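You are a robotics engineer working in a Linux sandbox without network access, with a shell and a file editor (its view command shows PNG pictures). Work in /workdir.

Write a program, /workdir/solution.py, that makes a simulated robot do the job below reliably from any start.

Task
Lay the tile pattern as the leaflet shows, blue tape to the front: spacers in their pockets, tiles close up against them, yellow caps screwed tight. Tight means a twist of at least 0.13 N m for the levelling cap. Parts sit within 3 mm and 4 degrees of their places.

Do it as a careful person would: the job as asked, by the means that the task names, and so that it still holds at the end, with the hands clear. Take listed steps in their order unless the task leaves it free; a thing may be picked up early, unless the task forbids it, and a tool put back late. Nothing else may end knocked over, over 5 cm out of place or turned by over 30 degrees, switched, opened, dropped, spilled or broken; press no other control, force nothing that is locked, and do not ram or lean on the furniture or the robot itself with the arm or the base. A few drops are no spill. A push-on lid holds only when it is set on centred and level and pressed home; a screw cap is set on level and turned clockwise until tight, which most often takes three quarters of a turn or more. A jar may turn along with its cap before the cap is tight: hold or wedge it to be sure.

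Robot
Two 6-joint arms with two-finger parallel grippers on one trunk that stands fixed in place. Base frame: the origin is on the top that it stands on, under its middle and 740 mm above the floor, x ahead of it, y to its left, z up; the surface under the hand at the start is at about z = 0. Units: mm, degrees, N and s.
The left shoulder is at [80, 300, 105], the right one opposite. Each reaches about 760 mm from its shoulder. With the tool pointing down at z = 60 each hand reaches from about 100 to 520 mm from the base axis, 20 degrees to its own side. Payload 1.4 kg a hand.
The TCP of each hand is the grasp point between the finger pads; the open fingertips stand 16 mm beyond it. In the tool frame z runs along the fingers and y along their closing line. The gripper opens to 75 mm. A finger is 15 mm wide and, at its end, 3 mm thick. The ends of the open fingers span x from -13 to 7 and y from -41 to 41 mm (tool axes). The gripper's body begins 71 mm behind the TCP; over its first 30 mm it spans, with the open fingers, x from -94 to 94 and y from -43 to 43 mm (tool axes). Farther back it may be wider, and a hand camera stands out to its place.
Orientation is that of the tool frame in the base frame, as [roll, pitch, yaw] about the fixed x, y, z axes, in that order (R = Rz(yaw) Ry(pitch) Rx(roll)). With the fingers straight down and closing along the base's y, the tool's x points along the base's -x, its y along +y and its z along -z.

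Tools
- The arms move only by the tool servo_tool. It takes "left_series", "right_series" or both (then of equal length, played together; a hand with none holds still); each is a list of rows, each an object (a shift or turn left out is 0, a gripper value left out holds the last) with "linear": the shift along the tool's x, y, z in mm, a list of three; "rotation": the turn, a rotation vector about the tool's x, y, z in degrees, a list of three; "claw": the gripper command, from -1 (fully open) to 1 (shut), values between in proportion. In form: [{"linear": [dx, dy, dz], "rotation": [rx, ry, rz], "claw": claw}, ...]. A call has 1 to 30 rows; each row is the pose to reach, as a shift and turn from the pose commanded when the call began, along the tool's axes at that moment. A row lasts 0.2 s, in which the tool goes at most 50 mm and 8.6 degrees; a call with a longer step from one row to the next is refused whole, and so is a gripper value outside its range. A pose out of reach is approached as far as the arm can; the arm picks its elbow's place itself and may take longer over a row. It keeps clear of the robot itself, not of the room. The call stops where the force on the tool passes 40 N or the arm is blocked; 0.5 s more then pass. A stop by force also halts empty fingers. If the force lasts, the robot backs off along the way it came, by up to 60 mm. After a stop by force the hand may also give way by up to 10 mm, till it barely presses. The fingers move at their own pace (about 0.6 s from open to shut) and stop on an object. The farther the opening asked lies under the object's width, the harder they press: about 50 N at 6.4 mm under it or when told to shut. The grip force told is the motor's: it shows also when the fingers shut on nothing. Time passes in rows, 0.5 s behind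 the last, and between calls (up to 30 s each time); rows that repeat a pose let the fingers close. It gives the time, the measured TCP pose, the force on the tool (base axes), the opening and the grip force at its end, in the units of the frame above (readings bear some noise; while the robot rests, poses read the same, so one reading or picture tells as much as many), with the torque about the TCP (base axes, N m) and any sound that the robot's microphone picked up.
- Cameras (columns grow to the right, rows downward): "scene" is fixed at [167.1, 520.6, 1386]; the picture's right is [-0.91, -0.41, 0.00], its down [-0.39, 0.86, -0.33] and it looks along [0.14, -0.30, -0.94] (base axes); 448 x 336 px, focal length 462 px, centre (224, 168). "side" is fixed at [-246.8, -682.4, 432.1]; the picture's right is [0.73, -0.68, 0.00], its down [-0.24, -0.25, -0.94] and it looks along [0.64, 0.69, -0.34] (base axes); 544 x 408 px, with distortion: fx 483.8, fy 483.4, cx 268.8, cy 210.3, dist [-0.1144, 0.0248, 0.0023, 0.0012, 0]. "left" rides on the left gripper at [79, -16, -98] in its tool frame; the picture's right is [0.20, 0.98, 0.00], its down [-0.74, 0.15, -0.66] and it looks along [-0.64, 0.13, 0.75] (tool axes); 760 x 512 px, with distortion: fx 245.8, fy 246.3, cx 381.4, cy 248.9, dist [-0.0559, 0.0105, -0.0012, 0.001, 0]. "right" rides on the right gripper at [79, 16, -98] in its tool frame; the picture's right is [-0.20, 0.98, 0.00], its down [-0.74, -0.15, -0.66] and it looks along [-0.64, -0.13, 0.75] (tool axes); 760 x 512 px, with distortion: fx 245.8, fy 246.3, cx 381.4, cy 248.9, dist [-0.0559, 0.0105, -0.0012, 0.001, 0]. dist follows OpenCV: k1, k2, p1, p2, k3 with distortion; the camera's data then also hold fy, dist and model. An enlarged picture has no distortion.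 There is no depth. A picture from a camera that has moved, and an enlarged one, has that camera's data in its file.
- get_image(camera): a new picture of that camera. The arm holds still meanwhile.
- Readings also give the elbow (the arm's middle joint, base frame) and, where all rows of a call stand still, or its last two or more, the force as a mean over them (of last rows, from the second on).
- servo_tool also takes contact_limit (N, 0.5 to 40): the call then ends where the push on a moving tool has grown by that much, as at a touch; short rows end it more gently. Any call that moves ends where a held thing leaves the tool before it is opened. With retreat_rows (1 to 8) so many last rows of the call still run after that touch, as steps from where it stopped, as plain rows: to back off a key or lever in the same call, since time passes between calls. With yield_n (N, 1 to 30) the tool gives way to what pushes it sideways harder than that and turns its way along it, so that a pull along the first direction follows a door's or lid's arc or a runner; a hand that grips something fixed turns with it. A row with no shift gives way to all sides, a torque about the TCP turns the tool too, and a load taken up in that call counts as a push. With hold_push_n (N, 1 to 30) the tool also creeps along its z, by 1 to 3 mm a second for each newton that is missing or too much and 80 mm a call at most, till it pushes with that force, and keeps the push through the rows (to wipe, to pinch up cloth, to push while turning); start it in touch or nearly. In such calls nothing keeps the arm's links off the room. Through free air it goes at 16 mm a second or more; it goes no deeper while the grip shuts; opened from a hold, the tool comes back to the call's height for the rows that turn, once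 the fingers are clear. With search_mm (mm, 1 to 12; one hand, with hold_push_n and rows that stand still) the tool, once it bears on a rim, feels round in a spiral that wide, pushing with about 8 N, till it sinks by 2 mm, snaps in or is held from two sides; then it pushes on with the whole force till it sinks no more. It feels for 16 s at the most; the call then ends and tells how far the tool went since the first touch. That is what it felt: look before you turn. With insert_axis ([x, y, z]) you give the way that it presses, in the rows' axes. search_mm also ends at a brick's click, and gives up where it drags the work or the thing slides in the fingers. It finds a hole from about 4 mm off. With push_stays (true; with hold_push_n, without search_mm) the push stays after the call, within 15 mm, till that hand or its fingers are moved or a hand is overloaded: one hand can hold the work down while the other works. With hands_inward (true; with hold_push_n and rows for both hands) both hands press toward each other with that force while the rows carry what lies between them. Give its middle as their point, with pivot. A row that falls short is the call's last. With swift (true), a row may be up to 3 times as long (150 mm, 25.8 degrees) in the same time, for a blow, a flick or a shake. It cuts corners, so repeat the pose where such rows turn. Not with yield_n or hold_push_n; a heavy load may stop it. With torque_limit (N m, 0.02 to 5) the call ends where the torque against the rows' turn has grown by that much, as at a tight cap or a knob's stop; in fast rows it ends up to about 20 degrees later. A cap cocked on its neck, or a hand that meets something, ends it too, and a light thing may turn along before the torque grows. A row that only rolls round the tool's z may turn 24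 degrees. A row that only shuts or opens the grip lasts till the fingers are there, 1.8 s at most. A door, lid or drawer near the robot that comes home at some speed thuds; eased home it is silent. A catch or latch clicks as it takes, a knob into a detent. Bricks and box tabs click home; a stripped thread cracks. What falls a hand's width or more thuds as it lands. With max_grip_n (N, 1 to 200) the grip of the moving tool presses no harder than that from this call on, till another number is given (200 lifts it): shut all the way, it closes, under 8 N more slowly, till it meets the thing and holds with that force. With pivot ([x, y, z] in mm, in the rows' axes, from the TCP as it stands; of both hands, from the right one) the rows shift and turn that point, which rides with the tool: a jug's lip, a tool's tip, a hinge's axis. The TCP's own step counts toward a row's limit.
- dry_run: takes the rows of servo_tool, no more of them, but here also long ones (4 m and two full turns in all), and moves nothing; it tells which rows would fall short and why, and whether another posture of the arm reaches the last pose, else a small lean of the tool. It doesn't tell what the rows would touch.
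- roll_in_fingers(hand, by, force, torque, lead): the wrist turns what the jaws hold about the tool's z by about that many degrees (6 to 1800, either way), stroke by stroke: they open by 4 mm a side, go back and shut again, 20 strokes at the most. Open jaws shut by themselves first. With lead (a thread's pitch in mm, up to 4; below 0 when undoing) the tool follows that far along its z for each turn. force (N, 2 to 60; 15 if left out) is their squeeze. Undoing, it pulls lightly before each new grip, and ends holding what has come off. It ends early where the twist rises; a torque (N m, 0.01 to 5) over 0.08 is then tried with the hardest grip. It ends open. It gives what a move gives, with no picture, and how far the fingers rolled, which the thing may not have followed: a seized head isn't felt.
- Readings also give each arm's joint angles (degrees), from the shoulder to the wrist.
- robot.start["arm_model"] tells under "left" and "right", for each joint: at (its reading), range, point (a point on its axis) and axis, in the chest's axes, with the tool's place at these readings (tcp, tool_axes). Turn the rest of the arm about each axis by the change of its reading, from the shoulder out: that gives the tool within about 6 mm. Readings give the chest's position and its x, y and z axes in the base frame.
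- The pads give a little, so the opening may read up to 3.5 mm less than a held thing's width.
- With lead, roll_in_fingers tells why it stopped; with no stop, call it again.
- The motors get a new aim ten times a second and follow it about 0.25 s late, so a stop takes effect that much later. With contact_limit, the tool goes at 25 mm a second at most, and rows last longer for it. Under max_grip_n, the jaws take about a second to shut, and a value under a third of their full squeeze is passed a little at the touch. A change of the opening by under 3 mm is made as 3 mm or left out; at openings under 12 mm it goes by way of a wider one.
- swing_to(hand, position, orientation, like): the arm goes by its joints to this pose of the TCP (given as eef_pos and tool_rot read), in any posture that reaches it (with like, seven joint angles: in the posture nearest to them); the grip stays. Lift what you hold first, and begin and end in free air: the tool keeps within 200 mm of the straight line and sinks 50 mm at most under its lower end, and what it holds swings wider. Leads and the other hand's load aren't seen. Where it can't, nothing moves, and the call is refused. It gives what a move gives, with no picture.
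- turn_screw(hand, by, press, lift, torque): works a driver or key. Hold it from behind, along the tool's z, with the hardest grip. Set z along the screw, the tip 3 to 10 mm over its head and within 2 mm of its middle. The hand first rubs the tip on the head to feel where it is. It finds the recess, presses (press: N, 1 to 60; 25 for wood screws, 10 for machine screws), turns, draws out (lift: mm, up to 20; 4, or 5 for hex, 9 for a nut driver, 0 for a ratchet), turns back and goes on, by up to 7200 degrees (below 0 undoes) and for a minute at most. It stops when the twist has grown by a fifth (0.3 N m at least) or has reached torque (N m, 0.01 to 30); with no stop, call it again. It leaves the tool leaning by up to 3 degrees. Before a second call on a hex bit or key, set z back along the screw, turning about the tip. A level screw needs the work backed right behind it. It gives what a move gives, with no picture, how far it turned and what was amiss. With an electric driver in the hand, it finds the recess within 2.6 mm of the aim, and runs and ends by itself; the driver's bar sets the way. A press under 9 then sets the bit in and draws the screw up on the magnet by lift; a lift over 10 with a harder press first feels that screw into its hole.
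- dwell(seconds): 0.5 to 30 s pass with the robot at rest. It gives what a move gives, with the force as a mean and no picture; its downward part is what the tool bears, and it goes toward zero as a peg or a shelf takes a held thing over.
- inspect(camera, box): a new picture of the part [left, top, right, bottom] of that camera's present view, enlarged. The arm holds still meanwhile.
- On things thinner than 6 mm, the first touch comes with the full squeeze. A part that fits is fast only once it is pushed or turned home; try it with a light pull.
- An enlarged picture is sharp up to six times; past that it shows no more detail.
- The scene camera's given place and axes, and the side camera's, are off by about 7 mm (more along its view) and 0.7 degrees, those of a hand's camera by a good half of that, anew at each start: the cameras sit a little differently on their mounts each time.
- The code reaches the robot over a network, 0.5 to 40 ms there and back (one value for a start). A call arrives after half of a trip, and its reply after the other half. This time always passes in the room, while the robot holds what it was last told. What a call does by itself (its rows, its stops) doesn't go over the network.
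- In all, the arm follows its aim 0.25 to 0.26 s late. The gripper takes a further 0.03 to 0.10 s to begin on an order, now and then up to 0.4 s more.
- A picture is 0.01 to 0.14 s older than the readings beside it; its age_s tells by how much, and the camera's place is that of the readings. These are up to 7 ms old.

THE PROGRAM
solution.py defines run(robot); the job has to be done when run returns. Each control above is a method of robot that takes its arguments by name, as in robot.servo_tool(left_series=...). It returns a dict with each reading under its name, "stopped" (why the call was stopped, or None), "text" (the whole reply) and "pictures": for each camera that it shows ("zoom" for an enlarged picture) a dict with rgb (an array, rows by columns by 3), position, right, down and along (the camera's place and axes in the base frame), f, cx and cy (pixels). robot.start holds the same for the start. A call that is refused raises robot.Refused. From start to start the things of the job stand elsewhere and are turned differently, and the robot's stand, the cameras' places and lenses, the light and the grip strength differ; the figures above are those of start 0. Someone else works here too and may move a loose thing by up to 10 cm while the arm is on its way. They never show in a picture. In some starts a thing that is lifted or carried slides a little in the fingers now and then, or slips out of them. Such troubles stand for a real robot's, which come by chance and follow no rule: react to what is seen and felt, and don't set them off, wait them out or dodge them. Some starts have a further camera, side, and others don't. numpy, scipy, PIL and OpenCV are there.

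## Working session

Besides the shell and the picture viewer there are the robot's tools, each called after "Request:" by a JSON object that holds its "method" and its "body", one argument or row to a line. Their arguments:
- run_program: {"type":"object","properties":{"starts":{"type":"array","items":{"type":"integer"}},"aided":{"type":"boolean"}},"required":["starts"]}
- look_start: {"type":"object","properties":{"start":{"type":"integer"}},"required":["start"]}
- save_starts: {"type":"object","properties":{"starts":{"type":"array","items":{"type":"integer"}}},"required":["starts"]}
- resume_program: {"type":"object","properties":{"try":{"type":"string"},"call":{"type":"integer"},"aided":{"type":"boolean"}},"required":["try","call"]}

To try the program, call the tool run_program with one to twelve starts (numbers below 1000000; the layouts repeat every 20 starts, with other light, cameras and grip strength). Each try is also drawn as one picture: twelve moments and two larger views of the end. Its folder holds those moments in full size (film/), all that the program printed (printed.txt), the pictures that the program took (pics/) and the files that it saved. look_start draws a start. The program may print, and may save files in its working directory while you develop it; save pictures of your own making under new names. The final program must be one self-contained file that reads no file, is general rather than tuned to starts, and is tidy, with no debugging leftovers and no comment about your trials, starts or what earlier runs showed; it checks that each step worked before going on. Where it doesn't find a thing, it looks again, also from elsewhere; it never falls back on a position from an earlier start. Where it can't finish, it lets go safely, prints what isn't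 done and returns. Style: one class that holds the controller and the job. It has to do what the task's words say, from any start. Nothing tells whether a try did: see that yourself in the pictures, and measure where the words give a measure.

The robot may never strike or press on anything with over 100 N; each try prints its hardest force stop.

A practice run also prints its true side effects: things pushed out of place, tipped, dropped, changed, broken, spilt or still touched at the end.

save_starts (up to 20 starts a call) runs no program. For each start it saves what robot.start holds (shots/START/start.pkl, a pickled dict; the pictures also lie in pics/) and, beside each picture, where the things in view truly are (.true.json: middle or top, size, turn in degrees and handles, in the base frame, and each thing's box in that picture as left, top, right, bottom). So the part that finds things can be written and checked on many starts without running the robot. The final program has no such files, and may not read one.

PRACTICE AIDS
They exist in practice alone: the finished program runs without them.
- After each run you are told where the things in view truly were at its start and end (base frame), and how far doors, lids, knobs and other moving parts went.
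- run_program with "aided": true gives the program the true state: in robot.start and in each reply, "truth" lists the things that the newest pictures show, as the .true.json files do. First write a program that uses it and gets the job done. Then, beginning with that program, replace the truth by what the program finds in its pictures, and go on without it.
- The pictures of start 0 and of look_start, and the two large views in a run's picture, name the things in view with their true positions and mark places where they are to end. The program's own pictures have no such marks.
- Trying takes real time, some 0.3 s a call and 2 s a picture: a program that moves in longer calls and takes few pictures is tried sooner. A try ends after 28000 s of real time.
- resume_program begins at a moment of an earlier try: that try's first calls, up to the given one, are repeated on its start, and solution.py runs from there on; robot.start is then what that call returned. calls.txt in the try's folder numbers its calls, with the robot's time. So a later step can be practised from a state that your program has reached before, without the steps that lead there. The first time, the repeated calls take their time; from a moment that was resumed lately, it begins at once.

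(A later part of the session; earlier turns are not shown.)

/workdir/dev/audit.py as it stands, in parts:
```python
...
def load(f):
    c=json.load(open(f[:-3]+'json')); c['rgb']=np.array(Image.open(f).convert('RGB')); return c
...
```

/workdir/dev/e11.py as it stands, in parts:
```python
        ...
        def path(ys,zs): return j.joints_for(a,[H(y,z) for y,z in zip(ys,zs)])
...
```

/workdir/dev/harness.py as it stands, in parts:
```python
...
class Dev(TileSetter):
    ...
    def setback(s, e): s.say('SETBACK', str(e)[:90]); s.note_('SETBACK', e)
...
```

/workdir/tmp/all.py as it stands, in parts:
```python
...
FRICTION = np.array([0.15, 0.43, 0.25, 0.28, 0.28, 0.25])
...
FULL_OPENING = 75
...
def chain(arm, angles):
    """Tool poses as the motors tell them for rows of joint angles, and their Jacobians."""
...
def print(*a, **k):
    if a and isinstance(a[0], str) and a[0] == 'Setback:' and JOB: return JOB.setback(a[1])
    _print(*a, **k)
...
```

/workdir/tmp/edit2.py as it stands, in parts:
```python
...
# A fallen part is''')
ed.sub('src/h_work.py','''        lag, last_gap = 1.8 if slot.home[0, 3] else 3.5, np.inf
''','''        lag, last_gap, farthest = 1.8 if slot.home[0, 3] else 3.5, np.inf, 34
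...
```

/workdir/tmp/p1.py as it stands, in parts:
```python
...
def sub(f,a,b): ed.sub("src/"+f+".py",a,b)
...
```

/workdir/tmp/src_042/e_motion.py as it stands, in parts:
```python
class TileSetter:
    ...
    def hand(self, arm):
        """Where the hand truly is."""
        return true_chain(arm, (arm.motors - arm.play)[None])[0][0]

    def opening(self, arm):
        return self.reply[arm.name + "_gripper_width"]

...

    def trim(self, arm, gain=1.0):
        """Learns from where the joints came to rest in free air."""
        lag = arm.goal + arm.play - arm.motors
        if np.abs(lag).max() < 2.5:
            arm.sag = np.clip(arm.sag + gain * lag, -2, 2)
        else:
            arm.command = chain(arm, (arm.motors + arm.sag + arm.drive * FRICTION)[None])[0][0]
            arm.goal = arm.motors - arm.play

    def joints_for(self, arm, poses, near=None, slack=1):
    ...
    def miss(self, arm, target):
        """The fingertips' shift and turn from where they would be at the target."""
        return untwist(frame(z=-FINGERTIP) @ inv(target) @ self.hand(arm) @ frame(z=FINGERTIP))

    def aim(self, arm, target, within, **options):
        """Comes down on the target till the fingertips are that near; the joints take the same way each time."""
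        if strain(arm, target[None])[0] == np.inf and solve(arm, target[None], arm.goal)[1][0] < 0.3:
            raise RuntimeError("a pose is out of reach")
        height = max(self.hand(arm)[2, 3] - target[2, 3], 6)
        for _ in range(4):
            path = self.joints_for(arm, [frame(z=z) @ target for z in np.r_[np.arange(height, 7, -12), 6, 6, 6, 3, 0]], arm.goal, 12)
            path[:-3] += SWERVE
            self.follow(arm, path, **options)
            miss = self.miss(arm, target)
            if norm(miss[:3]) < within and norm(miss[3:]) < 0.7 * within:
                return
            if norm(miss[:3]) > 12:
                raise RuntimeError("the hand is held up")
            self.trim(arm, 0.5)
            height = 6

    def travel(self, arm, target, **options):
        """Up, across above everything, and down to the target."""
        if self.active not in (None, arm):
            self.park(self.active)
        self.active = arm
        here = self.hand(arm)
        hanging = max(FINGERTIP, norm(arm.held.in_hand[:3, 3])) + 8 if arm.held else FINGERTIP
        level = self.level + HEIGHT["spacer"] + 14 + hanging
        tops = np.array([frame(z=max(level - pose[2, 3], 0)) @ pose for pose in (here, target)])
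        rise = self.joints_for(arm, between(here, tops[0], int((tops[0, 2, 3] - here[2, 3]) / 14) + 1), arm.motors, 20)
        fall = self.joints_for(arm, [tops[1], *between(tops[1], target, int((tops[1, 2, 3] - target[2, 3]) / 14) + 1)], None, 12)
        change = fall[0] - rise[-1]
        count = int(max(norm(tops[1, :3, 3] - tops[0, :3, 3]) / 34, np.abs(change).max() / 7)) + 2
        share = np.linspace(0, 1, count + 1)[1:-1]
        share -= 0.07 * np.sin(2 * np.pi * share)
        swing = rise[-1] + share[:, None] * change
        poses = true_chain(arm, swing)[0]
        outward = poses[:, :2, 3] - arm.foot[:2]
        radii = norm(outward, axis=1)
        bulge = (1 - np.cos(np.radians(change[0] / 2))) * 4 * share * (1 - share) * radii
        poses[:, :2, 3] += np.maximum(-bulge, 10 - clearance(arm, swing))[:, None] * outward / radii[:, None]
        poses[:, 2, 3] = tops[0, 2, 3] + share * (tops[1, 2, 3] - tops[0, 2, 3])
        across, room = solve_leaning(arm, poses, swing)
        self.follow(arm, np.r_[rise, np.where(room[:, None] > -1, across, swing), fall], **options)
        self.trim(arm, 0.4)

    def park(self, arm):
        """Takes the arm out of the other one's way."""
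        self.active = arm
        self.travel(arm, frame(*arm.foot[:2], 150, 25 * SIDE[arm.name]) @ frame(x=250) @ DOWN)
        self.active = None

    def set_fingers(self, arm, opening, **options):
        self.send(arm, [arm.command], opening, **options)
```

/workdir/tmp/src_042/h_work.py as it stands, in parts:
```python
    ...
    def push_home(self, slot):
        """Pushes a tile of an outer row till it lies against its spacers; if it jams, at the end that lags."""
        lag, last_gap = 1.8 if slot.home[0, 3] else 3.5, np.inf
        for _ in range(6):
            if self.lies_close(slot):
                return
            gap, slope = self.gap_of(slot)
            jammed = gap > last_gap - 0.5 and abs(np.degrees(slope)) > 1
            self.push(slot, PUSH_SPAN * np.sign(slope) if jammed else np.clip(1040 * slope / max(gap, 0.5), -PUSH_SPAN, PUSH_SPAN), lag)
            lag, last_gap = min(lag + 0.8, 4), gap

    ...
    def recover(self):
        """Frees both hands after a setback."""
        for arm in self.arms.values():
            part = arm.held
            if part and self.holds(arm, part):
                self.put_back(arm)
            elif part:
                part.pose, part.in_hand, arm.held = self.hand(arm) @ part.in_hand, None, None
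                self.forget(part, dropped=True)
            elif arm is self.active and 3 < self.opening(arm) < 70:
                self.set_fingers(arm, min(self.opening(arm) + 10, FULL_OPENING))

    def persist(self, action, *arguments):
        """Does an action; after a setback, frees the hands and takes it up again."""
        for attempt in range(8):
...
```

```bash
cd /workdir && cat src/f_look.py src/g_plan.py; cat dev/e7.py; cat dev/build.sh dev/resume.sh; cat tmp/sags.py tmp/ep.py
```

```text
    # Looking

    def look(self, arm, points=None):
        """A picture from the hand: the whole of it, or the part that shows these points, enlarged."""
        camera = self.hand(arm) @ arm.camera
        if points is None:
            picture = self.robot.get_image(camera=arm.name)["pictures"][arm.name]
        else:
            pixels, size = project(arm.lens, apply(inv(camera), points)), arm.lens.size
            extent = size * np.clip((np.ptp(pixels, axis=0) / size).max(), 1 / 5, 0.9)
            corner = np.clip((pixels.min(0) + pixels.max(0) - extent) / 2, 0, size - extent)
            box = np.r_[corner, corner + extent].round().tolist()
            picture = self.robot.inspect(camera=arm.name, box=box)["pictures"]["zoom"]
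        return make_view(picture, camera, posed(gripper_solids(self.opening(arm)), inv(arm.camera)))

    def look_closely(self, arm, kind, *poses, margin=8):
        cloud = SHAPES[kind].cloud
        box = grid(*zip(cloud.min(0) - [margin, margin, 0], cloud.max(0) + [margin, margin, 0]))
        return self.look(arm, np.concatenate([apply(pose, box) for pose in poses]))

    def outlook(self, arm, spot, turn=0):
        """A pose from which the camera sees this spot clear of the fingers, or None."""
        point, choices = np.r_[spot, self.level], grid(span(100, 20), np.arange(0, 26, 5))
        toward = bearing(point - arm.foot)
        poses = yawed(toward + choices[:, 0]) @ pitched(-choices[:, 1]) @ DOWN
        poses[:, :3, 3] = point - poses[:, :3, :3] @ (arm.camera[:3, 3] + 230 * np.array([-0.33, 0, 0.944]))
        cost = strain(arm, poses) + choices[:, 1] + 0.12 * np.abs(choices[:, 0] - turn)
        cost[poses[:, 2, 3] < self.level + 70] = np.inf
        return poses[cost.argmin()] if cost.min() < np.inf else None

    # Calibrating

    def find_board(self):
        """Finds the board in the scene camera's picture, or else with the hands' cameras."""
        def views():
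            picture = self.robot.get_image(camera="scene")["pictures"]["scene"]
            yield make_view(picture, camera_pose(picture))
            for spot, arm in itertools.product(grid([300, 400], [0, 120, -120]), self.arms.values()):
                pose = self.outlook(arm, spot)
                if pose is not None:
                    self.travel(arm, pose)
                    yield self.look(arm)

        for view in views():
            fit = board_by_its_tape(view, self.level)
            if fit and fit.quality > 0.35:
                self.board = levelled(fit.pose)
                return
        raise RuntimeError("the board is not to be seen")

    def find_fingers(self, arm):
        """Learns how the camera sits on the hand from a picture of the open fingers."""
        hand = self.hand(arm)
        view = self.look(arm, apply(hand, grid([-12, 16], [-52, 52], [0, 24])))
        view.solids = []
        offsets = grid(span(12, 1.2), span(11, 1.2), span(14, 1.2), [0], [0], [0])
        fingers = [(finger_shape(self.opening(arm)), np.eye(4))]
        fit = locate([view], fingers, hand, offsets, 1.2, [8, 8, 8, 0.03, 0.03, 0.03], finest=0.4)
        if fit and fit.quality > 0.42:
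            arm.camera, arm.fingers_found = inv(twist(fit.offset)) @ arm.camera, True

    def calibrate_arm(self, arm):
        """Looks at the board from various postures and fits the arm's model to what it saw."""
        for number, (turn, lean, roll, height, back) in enumerate(POSTURES):
            toward = bearing(self.board[:3, 3] - arm.foot)
            above = frame(*self.board[:3, 3] + [0, 0, height], toward)
            poses = np.array([above @ frame(x=-nearer, yaw=-turn * SIDE[arm.name]) @ twist([-back, 0, 0, roll, -lean - more, 0]) @ DOWN
                              for more in (0, 8, 16) for nearer in range(0, 220, 10)])
            usable = strain(arm, poses) < np.inf
            if not usable.any():
                continue
            self.travel(arm, poses[usable.argmax()], opening=FULL_OPENING)
            if number > 1 and not arm.fingers_found:
                self.find_fingers(arm)
            view = self.look(arm)
            if len(arm.sightings) < 3:
                offsets = grid(span(60, 7), span(60, 7), span(12, 12), span(4, 4), span(4, 4), span(9, 3))
                fit = locate([view], alone("board"), self.board, offsets, 7, [40, 40, 20, 5, 5, 6], tries=6, finest=1.5)
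            else:
                offsets = grid(span(18, 4), span(18, 4), span(8, 8), span(2, 2), span(2, 2), span(3, 1.5))
                fit = locate([view], alone("board"), self.board, offsets, 4, [15, 15, 10, 2, 2, 3], finest=1.5)
            if fit and fit.quality > 0.4:
                doubt = np.hypot(fit.doubt, [0.4, 0.4, 0.4, 0.08, 0.08, 0.08])
                arm.sightings.append(Record(angles=arm.motors - arm.play, board=inv(view.pose) @ fit.pose, doubt=doubt))
                self.board = calibrate(self.arms.values(), self.board)
                self.level = self.board[2, 3]
        if not is_calibrated(arm):
            raise RuntimeError(f"the {arm.name} arm can't be calibrated")

    # Finding the parts

    def survey(self, spot, turn=0):
        """Notes the parts that can be seen about this spot."""
        arm = self.arms["left" if spot[1] > 0 else "right"]
        pose = self.outlook(arm, spot, turn)
        if pose is None:
            return
        self.travel(arm, pose, opening=FULL_OPENING)
        view, noted = self.look(arm), []
        if any(hint.sure and norm(spot - hint.pose[:2, 3]) < 220 for hint in self.hints):
            self.note_strays(arm, view, spot)
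        for found in parts_in(view, self.level - BOARD_THICKNESS):
            near = [part for part in self.parts if same_spot(part, found)]
            known = min(near, key=lambda part: norm(part.pose[:2, 3] - found.pose[:2, 3]), default=None)
            if known is None and not found.sure:
                self.hints.append(found)
            elif known is None:
                self.parts.append(found)
                noted.append(found)
            elif found.sure and not known.slot and not known.stray and not any(known is part for part in noted):
                add_hues(known, found.hues)
                if found.clarity > 0.9 * known.clarity:
                    known.pose, known.clarity = found.pose, found.clarity
                noted.append(known)

    def note_strays(self, arm, view, spot):
        """Takes enlarged looks at what may be a lost part; that may have fallen over, or lie on something."""
        for part in self.parts:
            if part.stray and not part.slot and norm(part.pose[:2, 3] - spot) < 40:
                add_hues(part, glaze_hues(view, part.pose))
        over_board = (np.abs(apply(inv(self.board), np.r_[spot, 0]))[:2] < [168, 115]).all()
        looks = []
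        for kind, guess in likely_places(view, self.level if over_board else self.level - BOARD_THICKNESS, spot, 105):
            if kind in self.missing_kinds() and looks.count(kind) < 4 and not any(lies_at(part, kind, guess) for part in self.parts):
                looks.append(kind)
                zoom = self.look_closely(arm, kind, guess, margin=25)
                pose = locate_fallen(zoom, kind, guess)
                if pose is not None and not any(lies_at(part, kind, pose) for part in self.parts):
                    self.parts.append(seen_part(zoom, kind, pose, True, 0, stray=True))

    def is_doubtful(self, part):
        """Whether a loose part was seen at this very spot twice before, and could not be had."""
        return not part.slot and sum(norm(part.pose[:2, 3] - spot) < 8 for spot in self.letdowns) > 1

    def count(self, sort):
        return sum(sort_of(part) == sort and not self.is_doubtful(part) for part in self.parts)

    def missing(self):
        return [sort for sort, count in STOCK.items() if self.count(sort) < count]

    def missing_kinds(self):
        return {sort if sort in GRIP else "tile" for sort in self.missing()}

    def forget(self, *parts, dropped=False):
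        """These parts are not where they were, or were dropped there; the search for them begins there."""
        for part in parts:
            self.parts = [other for other in self.parts if other is not part]
            part.clarity = len(self.hints) + 1
            self.hints.append(part)
            if not dropped:
                self.letdowns.append(part.pose[:2, 3])
        self.stock_known = False

    def review_colours(self):
        """Glare makes a glaze look pale, so pale tiles get a look from both sides while there are too many of them."""
        for turn, part in itertools.product((70, -70), self.parts):
            if sort_of(part) == "cream" and not part.slot and turn not in part.sides and self.count("cream") > STOCK["cream"]:
                part.sides.append(turn)
                self.survey(part.pose[:2, 3], turn)

    def search(self, turn):
        """Looks till no part is missing: from three sides where there are hints of one, then from one side everywhere."""
        kinds = self.missing_kinds()
        hints = [hint for hint in self.hints if hint.kind in kinds]
        hints = [hint for hint in hints if hint.sure] or [hint for hint in hints if not any(same_spot(hint, part) for part in self.parts)]
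        spots = np.array([hint.pose[:2, 3] for hint in hints]).reshape(-1, 2)
        first = list(spots[peaks(spots, np.array([hint.clarity for hint in hints]), 60, 4)])
        kin = [part.pose[:2, 3] for part in self.parts if part.kind in kinds and not self.on_board(part)]
        middle = first[0] if first else np.mean(kin, 0) if kin else self.board[:2, 3]
        everywhere = sorted(grid([240, 370, 500], self.board[1, 3] + span(420, 140)), key=lambda spot: norm(spot - middle))
        for side, spot in [*itertools.product((0, 65, -65), first), *itertools.product([0], everywhere)]:
            self.review_colours()
            if self.missing():
                self.survey(spot, turn + side)

    def take_stock(self, step):
        """Searches once for whatever is missing, and again from other sides for what this step needs."""
        def lacking():
            return {slot.sort for slot in step if not slot.part} - {sort_of(part) for part in self.parts if not part.slot}

        for turn in (0, 70, -70, 35, -35):
            if lacking() or not self.stock_known:
                self.search(turn)
                self.stock_known = True
        if lacking():
            raise LookupError(f"a {step[0].kind} is nowhere to be seen")
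        if not self.missing():
            self.hints = []

    # Seeing things close by

    def on_board(self, part):
        return part.in_hand is None and (np.abs(inv(self.board) @ part.pose[:, 3])[:2] < [168, 115]).all()

    def blockers(self, *ignored):
        """The solids of all parts but these."""
        others = [part for part in self.parts if not any(part is one for one in ignored)]
        return [planes for part in others for planes in posed(SHAPES[part.kind].solids, part.pose)]

    def sight_board(self, views, ignored=None):
        """Finds the board anew, with what lies on it, as seen from where the hand is now."""
        riders = [part for part in self.parts if self.on_board(part)]
        shown = [part for part in riders if part is not ignored]
        pieces = alone("board") + [(SHAPES[part.kind], inv(self.board) @ part.pose) for part in shown]
        best = Record(quality=0.25, pose=None)
        for reach, grain, lift, tilt in ((6, 2, 4, 1), (24, 4, 12, 2), (110, 6, 8, 2)):
            if best.quality < (0.5 if reach < 100 else 0.38):
                offsets = grid(span(reach, grain), span(reach, grain), span(lift, max(grain, 3)), [0], [0], span(reach / 5, grain / 2))
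                spread = [reach, reach, lift, tilt, tilt, reach / 4]
                fit = locate(views, pieces, self.board, offsets, grain, spread, self.blockers(*shown), tries=2 * tilt, finest=0.7)
                best = fit if fit and fit.quality > best.quality + 0.04 else best
        if best.pose is None:
            raise RuntimeError("the board is not where it was")
        for part in riders:
            part.pose = best.pose @ inv(self.board) @ part.pose
        self.board = best.pose

    def sight_part(self, views, part, reach, tilt=1.0, level=None):
        """Finds a part that lies within reach of where it is thought to be, or flat at this level over the board."""
        kind, grain = part.kind, max(1.5, reach / 7)
        guess, lift = (part.pose, 4) if level is None else (self.board @ levelled(inv(self.board) @ part.pose, level), 0.3)
        turn = {"tile": 0.7 * reach, "spacer": 1.5 * reach, "cap": 0.01}[kind]
        tilts = span(2 * tilt, 5)
        offsets = grid(span(reach, grain), span(reach, grain), span(lift * reach / 8, 2 * grain), tilts, tilts, span(turn, 2 * grain))
        spread = np.array([reach, reach, lift, tilt, tilt, turn])
        blockers = self.blockers(part) + posed(SHAPES["board"].solids, self.board) * (level is not None or kind == "spacer")
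        pieces = [(CLOSE_UP[kind], np.eye(4))]
        fit = locate(views, pieces, guess, offsets, grain, spread, blockers, tries=3)
        if not fit or fit.quality < (0.4 if norm(fit.offset[:2]) < 8 else 0.55):
            return False
        part.pose = polish(views, pieces, fit, guess, spread, blockers).pose
        return True

    def sight_held(self, arm, views):
        """Finds how the held part sits in the fingers."""
        part, hand = arm.held, self.hand(arm)
        pinch = frame(z=GRIP[part.kind].tips + 4, yaw=bearing(inv(part.in_hand)[:3, 1]) - 90)
        spin = {"tile": 1, "spacer": 10, "cap": 0.01}[part.kind]
        pieces, guess, spread = [(CLOSE_UP[part.kind], inv(pinch))], hand @ part.in_hand @ pinch, np.array([5, 2, 5, 1.5, 8, spin])
        offsets = grid(span(9, 1.5), span(3, 1.5), np.arange(-9, 4, 1.5), [0], span(15, 3.75), span(spin, 5))
        blockers = self.blockers(part) + posed(SHAPES["board"].solids, self.board)
        searches = ((offsets[offsets[:, 4] == 0], 1), (offsets, 1.5))
        fit = best_of(locate(views, pieces, guess, starts, grain, spread, blockers, tries=3) for starts, grain in searches)
        if not fit or fit.quality < 0.3:
            raise RuntimeError(f"the {part.kind} is not seen in the fingers")
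        part.pose = polish(views, pieces, fit, guess, spread, blockers).pose @ inv(pinch)
        part.in_hand = inv(hand) @ part.pose
        self.confirm_colour(views[0], part)

    def confirm_colour(self, view, part):
        sort = sort_of(part)
        add_hues(part, glaze_hues(view, part.pose))
        if sort_of(part) != sort:
            raise RuntimeError("the tile has another colour")

    # Planning

    def slots(self, kind):
        return [slot for step in self.steps for slot in step if slot.kind == kind]

    def efforts(self, arm, part, pose, rise, opening, *ignored, grips=None):
        """What each grip on a part at this pose costs the arm, by heading and lean; infinite where it can't be had."""
        grips = grips_on(part.kind) if grips is None else grips
        hands = pose @ grips.reshape(-1, 4, 4)
        if norm(pose[:2, 3] - arm.foot[:2]) > 640:
            return np.full(grips.shape[:-2], np.inf)
        cost = np.maximum(strain(arm, hands), strain(arm, frame(z=rise + 6) @ hands))
        cost += 2 * np.clip(36 - solve(arm, frame(z=OVER_STEMS) @ hands)[0][:, 2], 0, 22)
        others = [other for other in self.parts if not any(other is one for one in (part, *ignored))]
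        rails = SHAPES["board"].cloud[SHAPES["board"].cloud[:, 2] > 5]
        points = np.concatenate([apply(self.board, rails)] + [apply(other.pose, SHAPES[other.kind].cloud) for other in others])
        tips = grips @ [0, 0, FINGERTIP, 1]
        local = apply(inv(pose), points)
        points = points[(norm(local, axis=1) < 170) & (local[:, 2] > tips[..., 2].min() + 1.5)]
        cost += np.where(in_the_way(hands, opening, points, 1), np.inf, 10.0 * in_the_way(hands, opening, points, 7))
        return cost.reshape(grips.shape[:-2]) + 0.5 * tilt_of(grips @ DOWN) + 0.6 * norm(tips[..., :2], axis=-1)

    def handiest(self, part, grips, opening, *stations):
        """The arm and the grip that best reach all these poses, each with its rise; no arm if none does."""
        costs = np.array([np.max([self.efforts(arm, part, pose, rise, opening, grips=grips) for pose, rise in stations], 0)
                          + 20 * (arm is not self.active) for arm in self.arms.values()])
        hand, heading, lean = np.unravel_index(costs.argmin(), costs.shape)
        return self.arms[HANDS[hand]] if costs.min() < np.inf else None, grips[heading, lean]

    def reluctance(self, arm, kind, headings):
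        """What speaks against each heading of a grip by this arm, after those that have just failed."""
        tried = [route.heading for route in self.failed_routes if route.arm is arm and route.kind == kind]
        return 2 * (arm is not self.active) + 4 * len(tried) + 8 * np.array([[tried.count(heading)] for heading in range(headings)])

    def route(self, part, start, place, rise):
        """The cheapest way for one arm to carry a part from a pose to a place on the board."""
        grip, best = GRIP[part.kind], Record(cost=np.inf)
        grips = grips_on(part.kind, TILE_SHIFTS if part.kind == "tile" else [0])
        for opening, arm in itertools.product((grip.wide, grip.loose), self.arms.values()):
            taking = self.efforts(arm, part, start, 0, opening, grips=grips) + 30 * (opening < grip.wide)
            taking += self.reluctance(arm, part.kind, len(taking))
            if taking.min() >= best.cost:
                continue
            setting = self.efforts(arm, part, self.board @ place, rise, grip.loose, *self.neighbours(part, place), grips=grips)
            costs = np.array([taking + np.roll(setting, -turn * len(setting) // grip.alike, 0) for turn in range(grip.alike)])
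            turn, heading, lean = np.unravel_index(costs.argmin(), costs.shape)
            if costs.min() < best.cost:
                best = Record(cost=costs.min(), arm=arm, kind=part.kind, heading=heading, grip=grips[heading, lean],
                              opening=opening, rise=rise, place=place @ frame(yaw=turn * 360 / grip.alike))
        return best

    def neighbours(self, part, place):
        """What a part at this place is meant to lie close to: the laid tiles, or the spacer under a cap."""
        if part.kind == "tile":
            return [other for other in self.parts if other.kind == "tile" and other.slot]
        middle = (self.board @ place)[:2, 3]
        return [other for other in self.parts if part.kind == "cap" and other.kind == "spacer" and norm(other.pose[:2, 3] - middle) < 5]

    def resting_places(self, part):
        """Free places on the board, or for a cap on a tile, where a part may wait; those between the arms come first."""
        others = [other for other in self.parts if other is not part and self.on_board(other)]
        if part.kind == "cap":
            places = [levelled(inv(self.board) @ other.pose, HEIGHT["tile"]) for other in others if other.kind == "tile" and other.slot]
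            others = [other for other in others if other.kind != "tile"]
        elif part.kind == "spacer":
            places = [frame(u, v) for u, v in grid(span(110, 55), span(80, 80)) if abs(u) != 55 or v]
        else:
            places = [frame(u, v, 0, yaw) for u, v, yaw in grid(span(90, 45), [-80, 80], span(20, 20))]
            places += [frame(u, v, 0, yaw) for u, v, yaw in grid([-108, 108], [-55, 0, 55], [60, 90, 120])]
        clouds = [apply(inv(self.board) @ other.pose, SHAPES[other.kind].cloud) for other in others]
        points = np.concatenate([np.empty((0, 3)), *clouds])
        size = SHAPES[part.kind].cloud.max(0)[:2]
        places = [place for place in places if (np.abs(apply(inv(place), points))[:, :2] > size + [6, 9]).any(1).all()
                  and (np.abs(apply(place, rectangle(*size, 0)))[:, :2] < [152, 125]).all()]
        return sorted(places, key=lambda place: max(norm((self.board @ place)[:2, 3] - arm.foot[:2]) for arm in self.arms.values()))

    def relay(self, part, slot):
        """The first half of the cheapest way to a slot by a resting place, with the cost of both halves."""
        best, count = Record(cost=np.inf), 0
        for place in self.resting_places(part):
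            first = self.route(part, part.pose, place, 13)
            if first.cost < np.inf:
                first.cost += self.route(part, self.board @ place, slot.place, slot.rise).cost
            best = first if first.cost < best.cost else best
            count += first.cost < np.inf
            if count == 8:
                break
        return best

    def righting(self, part):
        """The cheapest way to grip a fallen part and to let it go over a resting place, upright enough to land on its foot."""
        grip, leans, best = GRIP[part.kind], np.arange(0, 49, 8), Record(cost=np.inf)
        waist = frame(*apply(part.pose, [0, 0, WAIST[part.kind].height]), bearing(part.pose[:3, 2]))
        turns = yawed(np.arange(0, 360, 15))[:, None, None]
        grips, drops = grips_across(part.kind, leans[:5]), turns @ grips_across(part.kind, -leans)
        tilt_left = np.abs(tilt_of(part.pose) - leans[:5, None] - leans)
        for opening, arm in itertools.product((grip.wide, grip.loose), self.arms.values()):
            taking = self.efforts(arm, part, waist, 0, opening, grips=grips) + 30 * (opening < grip.wide)
            taking += self.reluctance(arm, part.kind, len(taking))
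            for place in self.resting_places(part)[:6] if taking.min() < best.cost else []:
                spot = self.board @ place @ frame(z=38)
                setting = self.efforts(arm, part, spot, 0, grip.loose, grips=drops) + 8 * (spot @ turns)[..., 0, 0]
                costs = taking[..., None] + setting[:, :, None] + 2 * tilt_left
                turn, heading, lean, tip = np.unravel_index(costs.argmin(), costs.shape)
                if costs.min() < best.cost:
                    best = Record(cost=costs.min(), arm=arm, kind=part.kind, heading=heading, opening=opening,
                                  grip=inv(part.pose) @ waist @ grips[heading, lean], release=spot @ drops[turn, heading, tip])
        return best

    def next_move(self, step):
        """Shares the loose parts out among the open slots; gives a part, its slot in this step and the way to go."""
        slots = [slot for slot in self.slots(step[0].kind) if slot.part is None]
        parts = [part for part in self.parts if part.kind == step[0].kind and not part.slot and not has_fallen(part)]
        due = [any(slot is one for one in step) for slot in slots]
        urgent = [part.stray or self.on_board(part) for part in parts]
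        routes = [[self.route(part, part.pose, slot.place, slot.rise) if sort_of(part) == slot.sort else None for part in parts]
                  for slot in slots]
        costs = np.array([[min(route.cost, 100) if route else 1e4 for route in row] for row in routes]).reshape(len(slots), len(parts))
        costs += [150 * self.is_doubtful(part) for part in parts]
        costs -= 200 * np.outer(due, urgent)
        shares = set(zip(*linear_sum_assignment(costs)))

        def rank(move):
            """Hard moves come first, while there is room on the board; a row's middle tile comes last."""
            i, j = move
            cost = routes[i][j].cost
            return move not in shares, cost < np.inf, not urgent[j], cost < AWKWARD, slots[i].place[0, 3] == 0, cost

        for i, j in sorted([(i, j) for i, j in np.ndindex(costs.shape) if due[i] and routes[i][j]], key=rank):
            direct = routes[i][j]
            if direct.cost == np.inf or direct.cost > AWKWARD and not self.on_board(parts[j]):
                relay = self.relay(parts[j], slots[i])
                if relay.cost + 15 < direct.cost:
                    return parts[j], None, relay
            if direct.cost < np.inf:
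                return parts[j], slots[i], direct
        wanted = {slot.sort for slot in step if not slot.part}
        self.forget(*[part for part in self.parts if sort_of(part) in wanted and not part.slot])
        raise RuntimeError(f"no {step[0].kind} can be brought to its place")

    def stroke_for(self, slot):
        """The arm that turns a slot's cap best, its grip at the start of a stroke and how far the stroke goes."""
        best = Record(cost=np.inf)
        for arm in self.arms.values():
            costs = self.efforts(arm, slot.part, self.board @ slot.home, 30, GRIP["cap"].loose, *self.neighbours(slot.part, slot.home))
            for count in range(4, 15):
                worst = np.max([np.roll(costs, back, 0) for back in range(count)], 0) - 6 * count + 8 * (arm is not self.active)
                if worst.min() < best.cost:
                    grip = grips_on("cap")[np.unravel_index(worst.argmin(), worst.shape)]
                    best = Record(cost=worst.min(), arm=arm, grip=frame(z=2) @ grip, sweep=15 * (count - 1), drags=[])
        if best.cost == np.inf:
            raise RuntimeError("the cap can't be turned")
        return best
def run(robot):
    j=start_dev(robot,Dev)
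    try: j.work(); j.say('end')
    except Exception: print(traceback.format_exc()[-900:])
    finally: save_log()
cd /workdir; cat src/[a-y]_*.py dev/harness.py "$@" > solution.py; python3 -m py_compile solution.py
# sh dev/resume.sh run call dev/eN.py : solution.py with the snapshot of that call embedded as SNAP, SNAPN
cd /workdir; python3 - "$1" "$2" <<'P'
import sys,pickle,base64
D=pickle.load(open(f'runs/{sys.argv[1]}/log.pkl','rb')); n=int(sys.argv[2]); print('snaps',sorted(D['snaps']))
open('tmp/snap.py','w').write('SNAP=%r\nSNAPN=%d\n'%(base64.b64encode(D['snaps'][n]).decode(),n))
P
sh dev/build.sh tmp/snap.py "$3"; ls -la solution.py
import sys; sys.path.insert(0,'/workdir/dev')
from lib import *
import re,collections
np.set_printoptions(precision=1,suppress=True,linewidth=220,sign=' ')
allmax=[]; texts=collections.Counter()
for f in sorted(glob.glob('runs/0[1-4]*/log.pkl')):
    if f<'runs/019': continue
    try: D=pickle.load(open(f,'rb'))
    except Exception as e: continue
    F=[e for e in D['log'] if e['kind']=='follow']
    if not F: continue
    m=np.array([np.abs(e['after']['sag']).max() for e in F]); allmax+=list(m)
    reb=[]; last={}
    for e in F:
        h=e['before']['name']
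        if h in last:
            d=untwist(inv(last[h]['after']['command'])@e['before']['command'])
            if norm(d)>0.01: reb.append('%d%s:%.0fmm/%.1f'%(last[h]['n'],h[0],norm(d[:3]),norm(d[3:])))
        last[h]=e
    oor=[e['n'] for e in D['log'] if e['kind']=='call' and 'reach' in e['r']['text']]
    for e in D['log']:
        if e['kind']=='call':
            for l in e['r']['text'].split('\n'):
                if not re.match(r'(t|left_|right_|chest|left joints|right joints)',l): texts[re.sub(r'[-\d.]+','#',l)[:170]]+=1
    print(f[5:-8],len(F),'sag max %.1f'%m.max(),'sat',int((m>1.99).sum()),'>1.2:',int((m>1.2).sum()),'rebase',' '.join(reb[:7]),'oor',oor[:6])
print(np.percentile(allmax,[50,90,95,99]))
for t,n in texts.most_common(12): print(n,t)
import sys; sys.path.insert(0,'/workdir/dev')
from lib import *
def g(v,f='%5.1f'): return ''.join(f%x for x in v)
r=Run('runs/'+sys.argv[1]); calls={e['n']:e for e in r.log if e['kind']=='call'}
F=[e for e in r.log if e['kind']=='follow']
if len(sys.argv)==2:
    for h in HANDS: print(sys.argv[1],h,' '.join(str(e['n']) for e in F if e['after']['name']==h and np.abs(e['after']['sag']).max()>1.2)); 
else:
    for e in F:
        A=e['after']; h=A['name']
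        if h[0]==sys.argv[2] and int(sys.argv[3])<=e['n']<=int(sys.argv[4]):
            c=calls[e['n']]; arm=r.arm(h); m=chain(arm,A['motors'][None])[0][0]; w=chain(arm,(e['goal']+A['play'])[None])[0][0]; d=(m-w)@[0,0,16,1]
            u=m[:2,3]-arm.foot[:2]; u/=norm(u)
            print('%3d %-9s%2d'%(e['n'],e['by'][:9],e['rows']),'goal',g(e['goal'][1:4],'%4.0f'),' lag',g(e['goal']+A['play']-A['motors']),' sag',g(A['sag']),' out/up',g([d[:2]@u,d[2]]),' F',g([np.array(c['r'][h+'_ft_force'])[:2]@u,c['r'][h+'_ft_force'][2]]))
```

```bash
cd /workdir && export OMP_NUM_THREADS=1 OPENBLAS_NUM_THREADS=1 && cat > tmp/sagmean.py <<'P'
import sys; sys.path.insert(0,'/workdir/dev')
from lib import *
np.set_printoptions(precision=2,suppress=True,linewidth=220,sign=' ')
S=[];L=[];E=[]
for f in sorted(glob.glob('runs/0[1-4]*/log.pkl')):
    if f<'runs/030': continue
    try: D=pickle.load(open(f,'rb'))
    except Exception as e: continue
    for e in D['log']:
        if e['kind']=='follow' and e['by'].startswith('travel'):
            A=e['after']; S.append(A['sag']); L.append(e['goal']+A['play']-A['motors']); E.append(e['goal'][2])
S,L,E=map(np.array,(S,L,E))
print(len(S)); print('sag mean',S.mean(0),'sd',S.std(0)); print('lag mean',L.mean(0),'sd',L.std(0))
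N=np.abs(S+0.4*L).max(1)
for lo,hi in ((0,30),(30,40),(40,60),(60,90),(90,180)):
    m=(E>=lo)&(E<hi); print(lo,hi,m.sum(),np.percentile(N[m],[50,90,99]),(N[m]>1.2).mean().round(3),(N[m]>1.5).mean().round(3))
P
timeout 500 python3 tmp/sagmean.py
```

```text
0
sag mean nan sd nan
lag mean nan sd nan/workdir/tmp/sagmean.py:13: RuntimeWarning: Mean of empty slice.
  print(len(S)); print('sag mean',S.mean(0),'sd',S.std(0)); print('lag mean',L.mean(0),'sd',L.std(0))
numpy/_core/_methods.py:144: RuntimeWarning: invalid value encountered in scalar divide
  ret = ret.dtype.type(ret / rcount)
numpy/_core/_methods.py:222: RuntimeWarning: Degrees of freedom <= 0 for slice
  ret = _var(a, axis=axis, dtype=dtype, out=out, ddof=ddof,
numpy/_core/_methods.py:180: RuntimeWarning: invalid value encountered in divide
  arrmean = um.true_divide(arrmean, div, out=arrmean,
numpy/_core/_methods.py:214: RuntimeWarning: invalid value encountered in scalar divide
  ret = ret.dtype.type(ret / rcount)
Traceback (most recent call last):
  File "/workdir/tmp/sagmean.py", line 14, in <module>
    N=np.abs(S+0.4*L).max(1)
numpy.exceptions.AxisError: axis 1 is out of bounds for array of dimension 1
```

```bash
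cd /workdir && export OMP_NUM_THREADS=1 OPENBLAS_NUM_THREADS=1 && cat dev/harness.py | head -120; ls runs | tail -30; ls runs/*/log.pkl | tail -30
```

```text
# ---- development harness (not part of the final program)
import pickle, time, traceback
np.set_printoptions(precision=2, suppress=True, linewidth=200)
LOG = []; PICS = []; TRUTH = []
class Spy:
    def __init__(s, robot): s._r = robot; s.start = robot.start; s.Refused = robot.Refused; s.n = 0; s.last = None; s.drop = None; s.limit = 1e9
    def __getattr__(s, name):
        f = getattr(s._r, name)
        def call(**k):
            if name == 'servo_tool' and s.drop:
                rows = k.get('left_series') or k['right_series']; rows[-3]['claw'] = s.drop; rows[-1]['claw'] = 1; s.drop = None
            if s.n > getattr(s, 'limit', 1e9): raise SystemError('enough calls')
            r = f(**k); s.n += 1; s.last = r
            if r.get('truth'): TRUTH.append((s.n, [f.name for f in traceback.extract_stack()[-9:-1]], r['truth']))
            if name in ('get_image', 'inspect'): s.pic = (s.n, 'zoom' if name == 'inspect' else k['camera']); PICS.append(s.pic)
            else:
                LOG.append(dict(kind='call', n=s.n, name=name, k=k, r={a: b for a, b in r.items() if a not in ('pictures', 'truth')}))
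                if r['stopped'] and 'torque' not in r['stopped']: print('   STOP', s.n, r['stopped'])
            return r
        return call
JOB = None
_print = print
def print(*a, **k):
    if a and isinstance(a[0], str) and a[0] == 'Setback:' and JOB: return JOB.setback(a[1])
    _print(*a, **k)
_make_view, _locate, _refine = make_view, locate, refine
def make_view(picture, pose, solids=()):
    v = _make_view(picture, pose, solids); v.tag = getattr(JOB.robot, 'pic', None) if JOB else None; return v
def locate(views, pieces, guess, offsets, grain, spread, blockers=(), **k):
    t = time.process_time(); f = _locate(views, pieces, guess, offsets, grain, spread, blockers, **k)
    names = [next((n for n, s in [*SHAPES.items(), *CLOSE_UP.items()] if s is p[0]), 'other') for p in pieces]
    LOG.append(dict(kind='fit', tags=[v.tag for v in views], pieces=list(zip(names, [p[1] for p in pieces])), guess=guess, fit=f and dict(vars(f)), grain=grain, spread=spread,
                    cpu=time.process_time() - t, by=traceback.extract_stack(limit=3)[-2].name, blockers=[b.astype(np.float32) for b in blockers]))
    return f
_fallen = locate_fallen
def locate_fallen(view, kind, guess):
    t = time.process_time(); p = _fallen(view, kind, guess); LOG.append(dict(kind='cand', tag=view.tag, what=kind, pose=guess, got=p, cpu=time.process_time() - t)); return p
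def armstate(a): return {k: (v.copy() if isinstance(v, np.ndarray) else v) for k, v in vars(a).items() if k in ('name', 'model', 'sag', 'drive', 'play', 'command', 'motors', 'camera')}
import copy, base64
def f1(v): return ' '.join('%.1f' % x for x in np.ravel(v))
def snapshot(j):
    d = {k: v for k, v in vars(j).items() if k not in ('robot', 'reply')}
    for a in j.arms.values(): a.lens.image = None; a.lens.maps = {}
    return pickle.dumps(d)
SNAPS = {}
class Dev(TileSetter):
    def snap(s): SNAPS[s.robot.n] = snapshot(s)
    def look(s, arm, *a, **k):
        v = super().look(arm, *a, **k)
        LOG.append(dict(kind='view', tag=v.tag, pose=v.pose, arm=armstate(arm), opening=s.opening(arm), board=s.board, note=getattr(s, 'note', ''), held=arm.held and dict(kind=arm.held.kind, in_hand=arm.held.in_hand)))
        return v
    def follow(s, arm, path, **k):
        before = armstate(arm); drop = getattr(s, 'drop', None)
        if drop and arm.held and len(path) > 8:
            s.drop = None; n = min(drop if drop >= 1 else max(int(drop * len(path)), 4), 26); s.robot.drop = 1 - 2 * min(s.opening(arm) + 16, 75) / 75
            d, s.robot.drop = s.robot.drop, None
            if n > 11: super().follow(arm, path[:n - 8], **k)
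            s.robot.drop = d; super().follow(arm, path[n - 8 if n > 11 else 0:n + 2], **k); s.set_fingers(arm, 0); s.note_('DROP', arm.held.kind, 'row', n, 'of', len(path), f1(s.hand(arm)[:3, 3]))
            raise RuntimeError('the held thing left the tool (test)')
        try: super().follow(arm, path, **k)
        finally: LOG.append(dict(kind='follow', n=s.robot.n, before=before, after=armstate(arm), goal=np.array(path[-1]), k=k, rows=len(path), by=traceback.extract_stack(limit=3)[-3].name))
    def say(s, *a): print('[%d %.0fs]' % (s.robot.n, s.reply['t']), *a)
    def note_(s, *a): LOG.append(dict(kind='note', n=s.robot.n, t=s.reply['t'], text=' '.join(str(x) for x in a)))
    def aim(s, arm, target, within, **k):
        n = s.robot.n; super().aim(arm, target, within, **k); s.note_('  aim x%d' % (s.robot.n - n), f1(s.miss(arm, target)))
    def lower(s, arm, place, *a):
        n = s.robot.n
        try: super().lower(arm, place, *a)
        finally: s.note_('  lower', a, 'calls', s.robot.n - n, f1(untwist(inv(s.board @ place) @ s.hand(arm) @ arm.held.in_hand)), 'F', f1(s.reply[arm.name + '_ft_force']))
    def take(s, part, route):
        arm = route.arm; before = part.pose; super().take(part, route); s.note_('  took; seen off', f1(untwist(inv(before) @ part.pose)), 'width %.1f' % s.opening(arm))
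    def sight_both(s, arm, place):
        p = arm.held; a, b = p.in_hand, s.board; r = super().sight_both(arm, place); q = [e['fit']['quality'] for e in LOG if e['kind'] == 'fit' and e['fit']][-2:]
        s.note_('  sight q %.2f %.2f' % tuple(q), 'inhand', f1(untwist(inv(a) @ p.in_hand)), '| board', f1(untwist(inv(b) @ s.board)), '| off', f1(untwist(inv(s.board @ place) @ p.pose)), '| F', f1(s.reply[arm.name + '_ft_force'])); return r
    def check(s, arm, part, level):
        super().check(arm, part, level); q = [e['fit']['quality'] for e in LOG if e['kind'] == 'fit' and e['fit']][-2:]
        s.note_('  check q %.2f %.2f' % tuple(q), f1(untwist(inv(s.board) @ part.pose)))
    def bring(s, part, slot, route):
        s.note_('bring', sort_of(part), f1(part.pose[:2, 3]), route.arm.name, 'cost %.0f' % route.cost, 'lean %.0f' % tilt_of(route.grip @ DOWN), 'to', f1(route.place[:3, 3]), '' if slot else 'RELAY')
        super().bring(part, slot, route)
    def finish(s, slot):
        if slot.kind == 'cap' or slot.kind == 'tile' and slot.home[1, 3]: s.snap()
        super().finish(slot); s.note_('  done', *[f1(x) for x in s.offset(slot.part, slot.home)])
    def stroke_for(s, slot):
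        r = super().stroke_for(slot); s.note_('  stroke', r.arm.name, 'sweep', r.sweep, 'lean %.0f cost %.0f' % (tilt_of(r.grip @ DOWN), r.cost)); return r
    def spin(s, stroke, axis):
        a = stroke.arm; m = s.miss(a, axis @ stroke.grip); r = super().spin(stroke, axis)
        s.note_('  spin at', f1((inv(s.board) @ axis)[:3, 3] - [0, 0, 9]), 'miss', f1(m[:3]), '-> %.0f' % r[0], r[1], 'T %.2f w %.1f' % (s.reply[a.name + '_ft_torque'][2], s.opening(a))); return r
    def tighten(s, stroke, axis, drag):
        n = len(LOG); r = super().tighten(stroke, axis, drag)
        s.note_('  tighten at', f1((inv(s.board) @ axis)[:3, 3] - [0, 0, 9]), 'drag %.2f turned %.0f' % (drag, r), ' '.join('%.2f' % e['r'][stroke.arm.name + '_ft_torque'][2] for e in LOG[n:] if e['kind'] == 'call')); return r
    def next_move(s, step): s.snap(); return super().next_move(step)
    def survey(s, spot, turn=0):
        super().survey(spot, turn); s.note_('survey', f1(spot), turn, len(s.parts), 'missing', s.missing())
    def stand_up(s, part, route):
        s.snap(); s.say('stand up', part.kind, f1(part.pose[:3, 3]), 'tilt %.0f dir %.0f' % (tilt_of(part.pose), bearing(part.pose[:3, 2])), route.arm.name, 'h', route.heading, 'cost %.0f lean %.0f, %.0f left %.0f' % (route.cost, tilt_of(part.pose @ route.grip @ DOWN), tilt_of(route.release @ DOWN), tilt_of(route.release @ inv(route.grip))), 'at', f1(route.release[:3, 3]))
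        super().stand_up(part, route)
    def note_strays(s, arm, view, spot):
        n, c = len(s.parts), s.robot.n; super().note_strays(arm, view, spot); LOG.append(dict(kind='truth', tag=view.tag, truth=s.robot.last.get('truth')))
        if len(s.parts) > n: s.say('strays after %d zooms' % (s.robot.n - c), *['| %s %s yaw %.0f tilt %.0f' % (sort_of(p), f1(p.pose[:3, 3]), yaw_of(p.pose), tilt_of(p.pose)) for p in s.parts[n:]])
    def setback(s, e): s.say('SETBACK', str(e)[:90]); s.note_('SETBACK', e)
def start_dev(robot, cls, snap=None, n=0):
    global JOB
    if snap:
        JOB = cls.__new__(cls); vars(JOB).update(pickle.loads(base64.b64decode(snap))); JOB.robot = Spy(robot); JOB.robot.n = n; JOB.reply = robot.start
    else: JOB = cls(Spy(robot))
    for p in JOB.parts + JOB.hints: p.stray = getattr(p, 'stray', False); p.sides = getattr(p, 'sides', [])
    JOB.letdowns = getattr(JOB, 'letdowns', [])
    JOB.robot.pic = (0, 'scene'); return JOB
def save_log():
    if TRUTH: pickle.dump(TRUTH, open('truth.pkl', 'wb'))
    pickle.dump(dict(log=LOG, pics=PICS, start={k: v for k, v in JOB.robot.start.items() if k != 'pictures'}, board=JOB.board, snaps=SNAPS,
                     arms={h: {k: v for k, v in vars(a).items() if k != 'lens'} for h, a in JOB.arms.items()}, parts=JOB.parts), open('log.pkl', 'wb'))
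    open('notes.txt', 'w').write(''.join('[%d %.0fs] %s\n' % (e['n'], e['t'], e['text']) for e in LOG if e['kind'] == 'note'))
038_start708
038_start716
038_start723
038_start728
038_start736
038_start739
039_start700
039_start705
039_start708
039_start716
039_start739
040_start739
041_start739
042_start800
042_start801
042_start802
042_start803
042_start804
042_start805
042_start806
042_start807
042_start808
042_start809
042_start816
042_start819
043_start2
043_start402
043_start602
043_start802
044_start802
runs/029_start2/log.pkl
runs/029_start4/log.pkl
runs/029_start8/log.pkl
runs/032_start402/log.pkl
runs/032_start403/log.pkl
runs/032_start408/log.pkl
runs/032_start512/log.pkl
runs/032_start515/log.pkl
runs/032_start516/log.pkl
runs/032_start522/log.pkl
runs/032_start538/log.pkl
runs/033_start516/log.pkl
runs/035_start402/log.pkl
runs/035_start601/log.pkl
runs/035_start602/log.pkl
runs/035_start609/log.pkl
runs/035_start618/log.pkl
runs/036_start19/log.pkl
runs/039_start700/log.pkl
runs/039_start705/log.pkl
runs/039_start708/log.pkl
runs/039_start716/log.pkl
runs/039_start739/log.pkl
runs/040_start739/log.pkl
runs/041_start739/log.pkl
runs/043_start2/log.pkl
runs/043_start402/log.pkl
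runs/043_start602/log.pkl
runs/043_start802/log.pkl
runs/044_start802/log.pkl
```

```bash
cd /workdir && export OMP_NUM_THREADS=1 OPENBLAS_NUM_THREADS=1 && sed -i "s/e\['by'\].startswith('travel')/e['by'] in ('take','set_down','survey','park','calibrate_arm','review') and e['rows']>7/" tmp/sagmean.py && timeout 500 python3 tmp/sagmean.py
```

```text
1695
sag mean [-0.01 -0.04 -0.09  0.07 -0.02 -0.02] sd [ 0.11  0.28  0.37  0.31  0.15  0.17]
lag mean [ 0.19  0.08 -0.11  0.03 -0.02 -0.07] sd [ 4.65  2.73  3.11  0.83  0.44  8.58]
0 30 9 [ 0.81  1.54  2.32] 0.222 0.111
30 40 10 [ 0.44  1.46  1.57] 0.3 0.1
40 60 323 [ 0.28  0.84  2.48] 0.074 0.053
60 90 643 [ 0.22  0.52  2.28] 0.044 0.028
90 180 710 [ 0.23  0.6   1.84] 0.038 0.021
```

```bash
cd /workdir && export OMP_NUM_THREADS=1 OPENBLAS_NUM_THREADS=1 && python3 - <<'P'
import sys; sys.path.insert(0,'dev'); import ed
ed.sub('src/e_motion.py','''    def trim(self, arm, gain=1.0):
        """Learns from where the joints came to rest in free air."""
        lag = arm.goal + arm.play - arm.motors
        if np.abs(lag).max() < 2.5:
            arm.sag = np.clip(arm.sag + gain * lag, -2, 2)
        else:
            arm.command = chain(arm, (arm.motors + arm.sag + arm.drive * FRICTION)[None])[0][0]
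            arm.goal = arm.motors - arm.play
''','''    def lag(self, arm):
        """How far the joints have come to rest behind their goal."""
        return arm.goal + arm.play - arm.motors

    def trim(self, arm):
        """Learns from the lag in free air. More than the joints can sag is put down to an offset of the servo's command."""
        step = 0.4 * self.lag(arm)
        arm.sag = arm.sag + step
        if np.abs(arm.sag).max() > 1.3:
            arm.command = chain(arm, (arm.goal + arm.play + arm.drive * FRICTION - step)[None])[0][0]
            arm.sag = np.zeros(6)
''')
ed.sub('src/e_motion.py','''        height = max(self.hand(arm)[2, 3] - target[2, 3], 6)
        for _ in range(4):''','''        height, sag = max(self.hand(arm)[2, 3] - target[2, 3], 6), arm.sag
        for _ in range(4):''')
ed.sub('src/e_motion.py','''            if norm(miss[:3]) > 12:
                raise RuntimeError("the hand is held up")
            self.trim(arm, 0.5)
            height = 6
''','''            if norm(miss[:3]) > 12:
                arm.sag = sag
                raise RuntimeError("the hand is held up")
            arm.sag, height = np.clip(arm.sag + 0.5 * self.lag(arm), sag - 2, sag + 2), 6
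        if miss[2] < -4:
            arm.sag = sag
''')
ed.sub('src/e_motion.py','''        self.trim(arm, 0.4)
''','''        self.trim(arm)
''')
ed.sub('src/e_motion.py','''        """Comes down on the target till the fingertips are that near; the joints take the same way each time."""
''','''        """Comes down on the target till the fingertips are that near, by the same way each time. A hand that rests on something has no sag."""
''')
ed.sub('src/h_work.py','''min(lag + 0.8, 4), gap''','''min(lag + 0.8, 4 + max(gap, 0)), gap''')
ed.sub('src/h_work.py','''                self.set_fingers(arm, min(self.opening(arm) + 10, FULL_OPENING))
''','''                self.set_fingers(arm, min(self.opening(arm) + 10, FULL_OPENING))
        if self.active:
            self.park(self.active)
''')
ed.sub('src/h_work.py','''        """Frees both hands after a setback."""''','''        """Frees both hands after a setback and takes them out of the way."""''')
P
grep -n "trim(" src/*.py dev/harness.py; awk 'length>140{print FILENAME": "FNR": "length}' src/*.py; cat dev/mock.py | head -80
```

```text
src/e_motion.py:70:    def trim(self, arm):
src/e_motion.py:139:        self.trim(arm)
src/e_motion.py: 97: 143
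# python3 dev/mock.py run call 'code' : runs code on a snapshot with an ideal robot and ideal vision (catches python errors)
import sys,pickle,base64,glob,os
os.chdir('/workdir')
src=''.join(open(f).read() for f in sorted(glob.glob('src/[a-y]_*.py')))+open('dev/harness.py').read()
exec(compile(src,'all','exec')); open('tmp/all.py','w').write(src)
D=pickle.load(open(glob.glob(f'runs/{sys.argv[1]}')[0]+'/log.pkl','rb')); n=int(sys.argv[2]) or max(D['snaps'])
class Mock:
    class Refused(Exception): pass
    def __init__(s): s.start={}; s.t=0
    def bind(s,j):
        s.j=j; s.cmd={h:a.command.copy() for h,a in j.arms.items()}; s.q={h:a.motors.copy() for h,a in j.arms.items()}; s.w={h:75. for h in j.arms}; s.c=dict(s.w); s.sag={h:a.sag.copy() for h,a in j.arms.items()}; j.reply=s.rep()
    def rep(s,**k):
        r=dict(t=s.t,stopped=None,text='',pictures={})
        for h,a in s.j.arms.items():
            P=chain(a,s.q[h][None])[0][0]; q=np.zeros(7); q[JOINTS]=s.q[h]
            r.update({h+'_eef_pos':P[:3,3],h+'_tool_rot':Rotation.from_matrix(P[:3,:3]).as_euler('xyz',degrees=True),h+'_joint angles':q.round(1),h+'_gripper_width':s.w[h],h+'_ft_force':np.zeros(3),h+'_ft_torque':np.array([0,0,.25*(getattr(s,'grip',0)==40 and s.w[h]<30)]),h+'_grip_force':0})
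        r.update(k); return r
    def servo_tool(s,**k):
        s.grip=k.get('max_grip_n',getattr(s,'grip',0))
        for h,a in s.j.arms.items():
            rows=k.get(h+'_series')
            if not rows: continue
            assert 1<=len(rows)<=30
            c0=s.cmd[h]; last=np.eye(4)
            for row in rows:
                T=twist(np.r_[row.get('linear',[0]*3),row.get('rotation',[0]*3)]); d=untwist(inv(last)@T); last=T
                pace=3 if k.get('swift') else 1; assert norm(d[:3])<=50*pace and (norm(d[3:])<=8.6*pace or norm(d[3:5])<1e-6 and norm(d[3:])<=24),d
                s.cmd[h]=c0@T; q,room=solve(a,s.cmd[h][None],s.q[h]+s.sag[h],chain); q=q[0]-s.sag[h]
                s.q[h]=np.clip(s.q[h],q-FRICTION,q+FRICTION); s.t+=.2
                if 'claw' in row: s.c[h]=(1-row['claw'])*37.5
            tcp=s.j.hand(a)[:3,3]; near=[GRIP[p.kind].width-1.5 for p in sorted(s.j.parts,key=lambda p:-p.pose[2,3]) if p is a.held or norm(p.pose[:2,3]-tcp[:2])<14 and tcp[2]-p.pose[2,3]<HEIGHT[p.kind]+16]
            s.w[h]=max([s.c[h]]+near[:1])
        s.t+=.5; return s.rep()
    def pic(s): return dict(rgb=np.zeros((512,760,3)),f=246,cx=380,cy=256)
    def get_image(s,camera): return s.rep(pictures={camera:s.pic()})
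    def inspect(s,camera,box): assert 0<=box[0]<box[2]<=760 and 0<=box[1]<box[3]<=512,box; return s.rep(pictures={'zoom':s.pic()})
    def dwell(s,seconds): s.t+=seconds; return s.rep()
    def roll_in_fingers(s,**k): s.t+=10; return s.rep(text='tight')
def _locate(views,pieces,guess,offsets,grain,spread,blockers=(),**k):
    assert np.asarray(offsets).shape[1]==6 and len(spread)==6
    return Record(pose=guess,offset=np.zeros(6),quality=.8,seen=100,doubt=np.ones(6)*.1,merit=3)
def polish(views,pieces,fit,*a,**k): return fit
def glaze_hues(v,p): return np.array([1,-1.])
m=Mock(); j=start_dev(m,Dev,base64.b64encode(D['snaps'][n]),n); m.bind(j)
if not hasattr(j,'stock_known'):
    j.stock_known=True; j.failed_routes=[]; old=j.steps; j.steps=leaflet_steps()
    for a,b in zip(sum(old,[]),sum(j.steps,[])):
        if a.part: b.part=a.part; b.done=True; a.part.slot=b
    for a in j.arms.values(): a.fingers_found=True
j.letdowns=getattr(j,'letdowns',[])
for p in j.parts: p.sides=[]
try: exec(sys.argv[3])
finally:
    if len(sys.argv)>4: print(''.join('[%d %.0fs] %s\n' % (e['n'], e['t'], e['text']) for e in LOG if e['kind'] == 'note' and sys.argv[4] in e['text']))
    print('end t %.0f calls %d cpu %.0f'%(m.t,j.robot.n,time.process_time()))
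```

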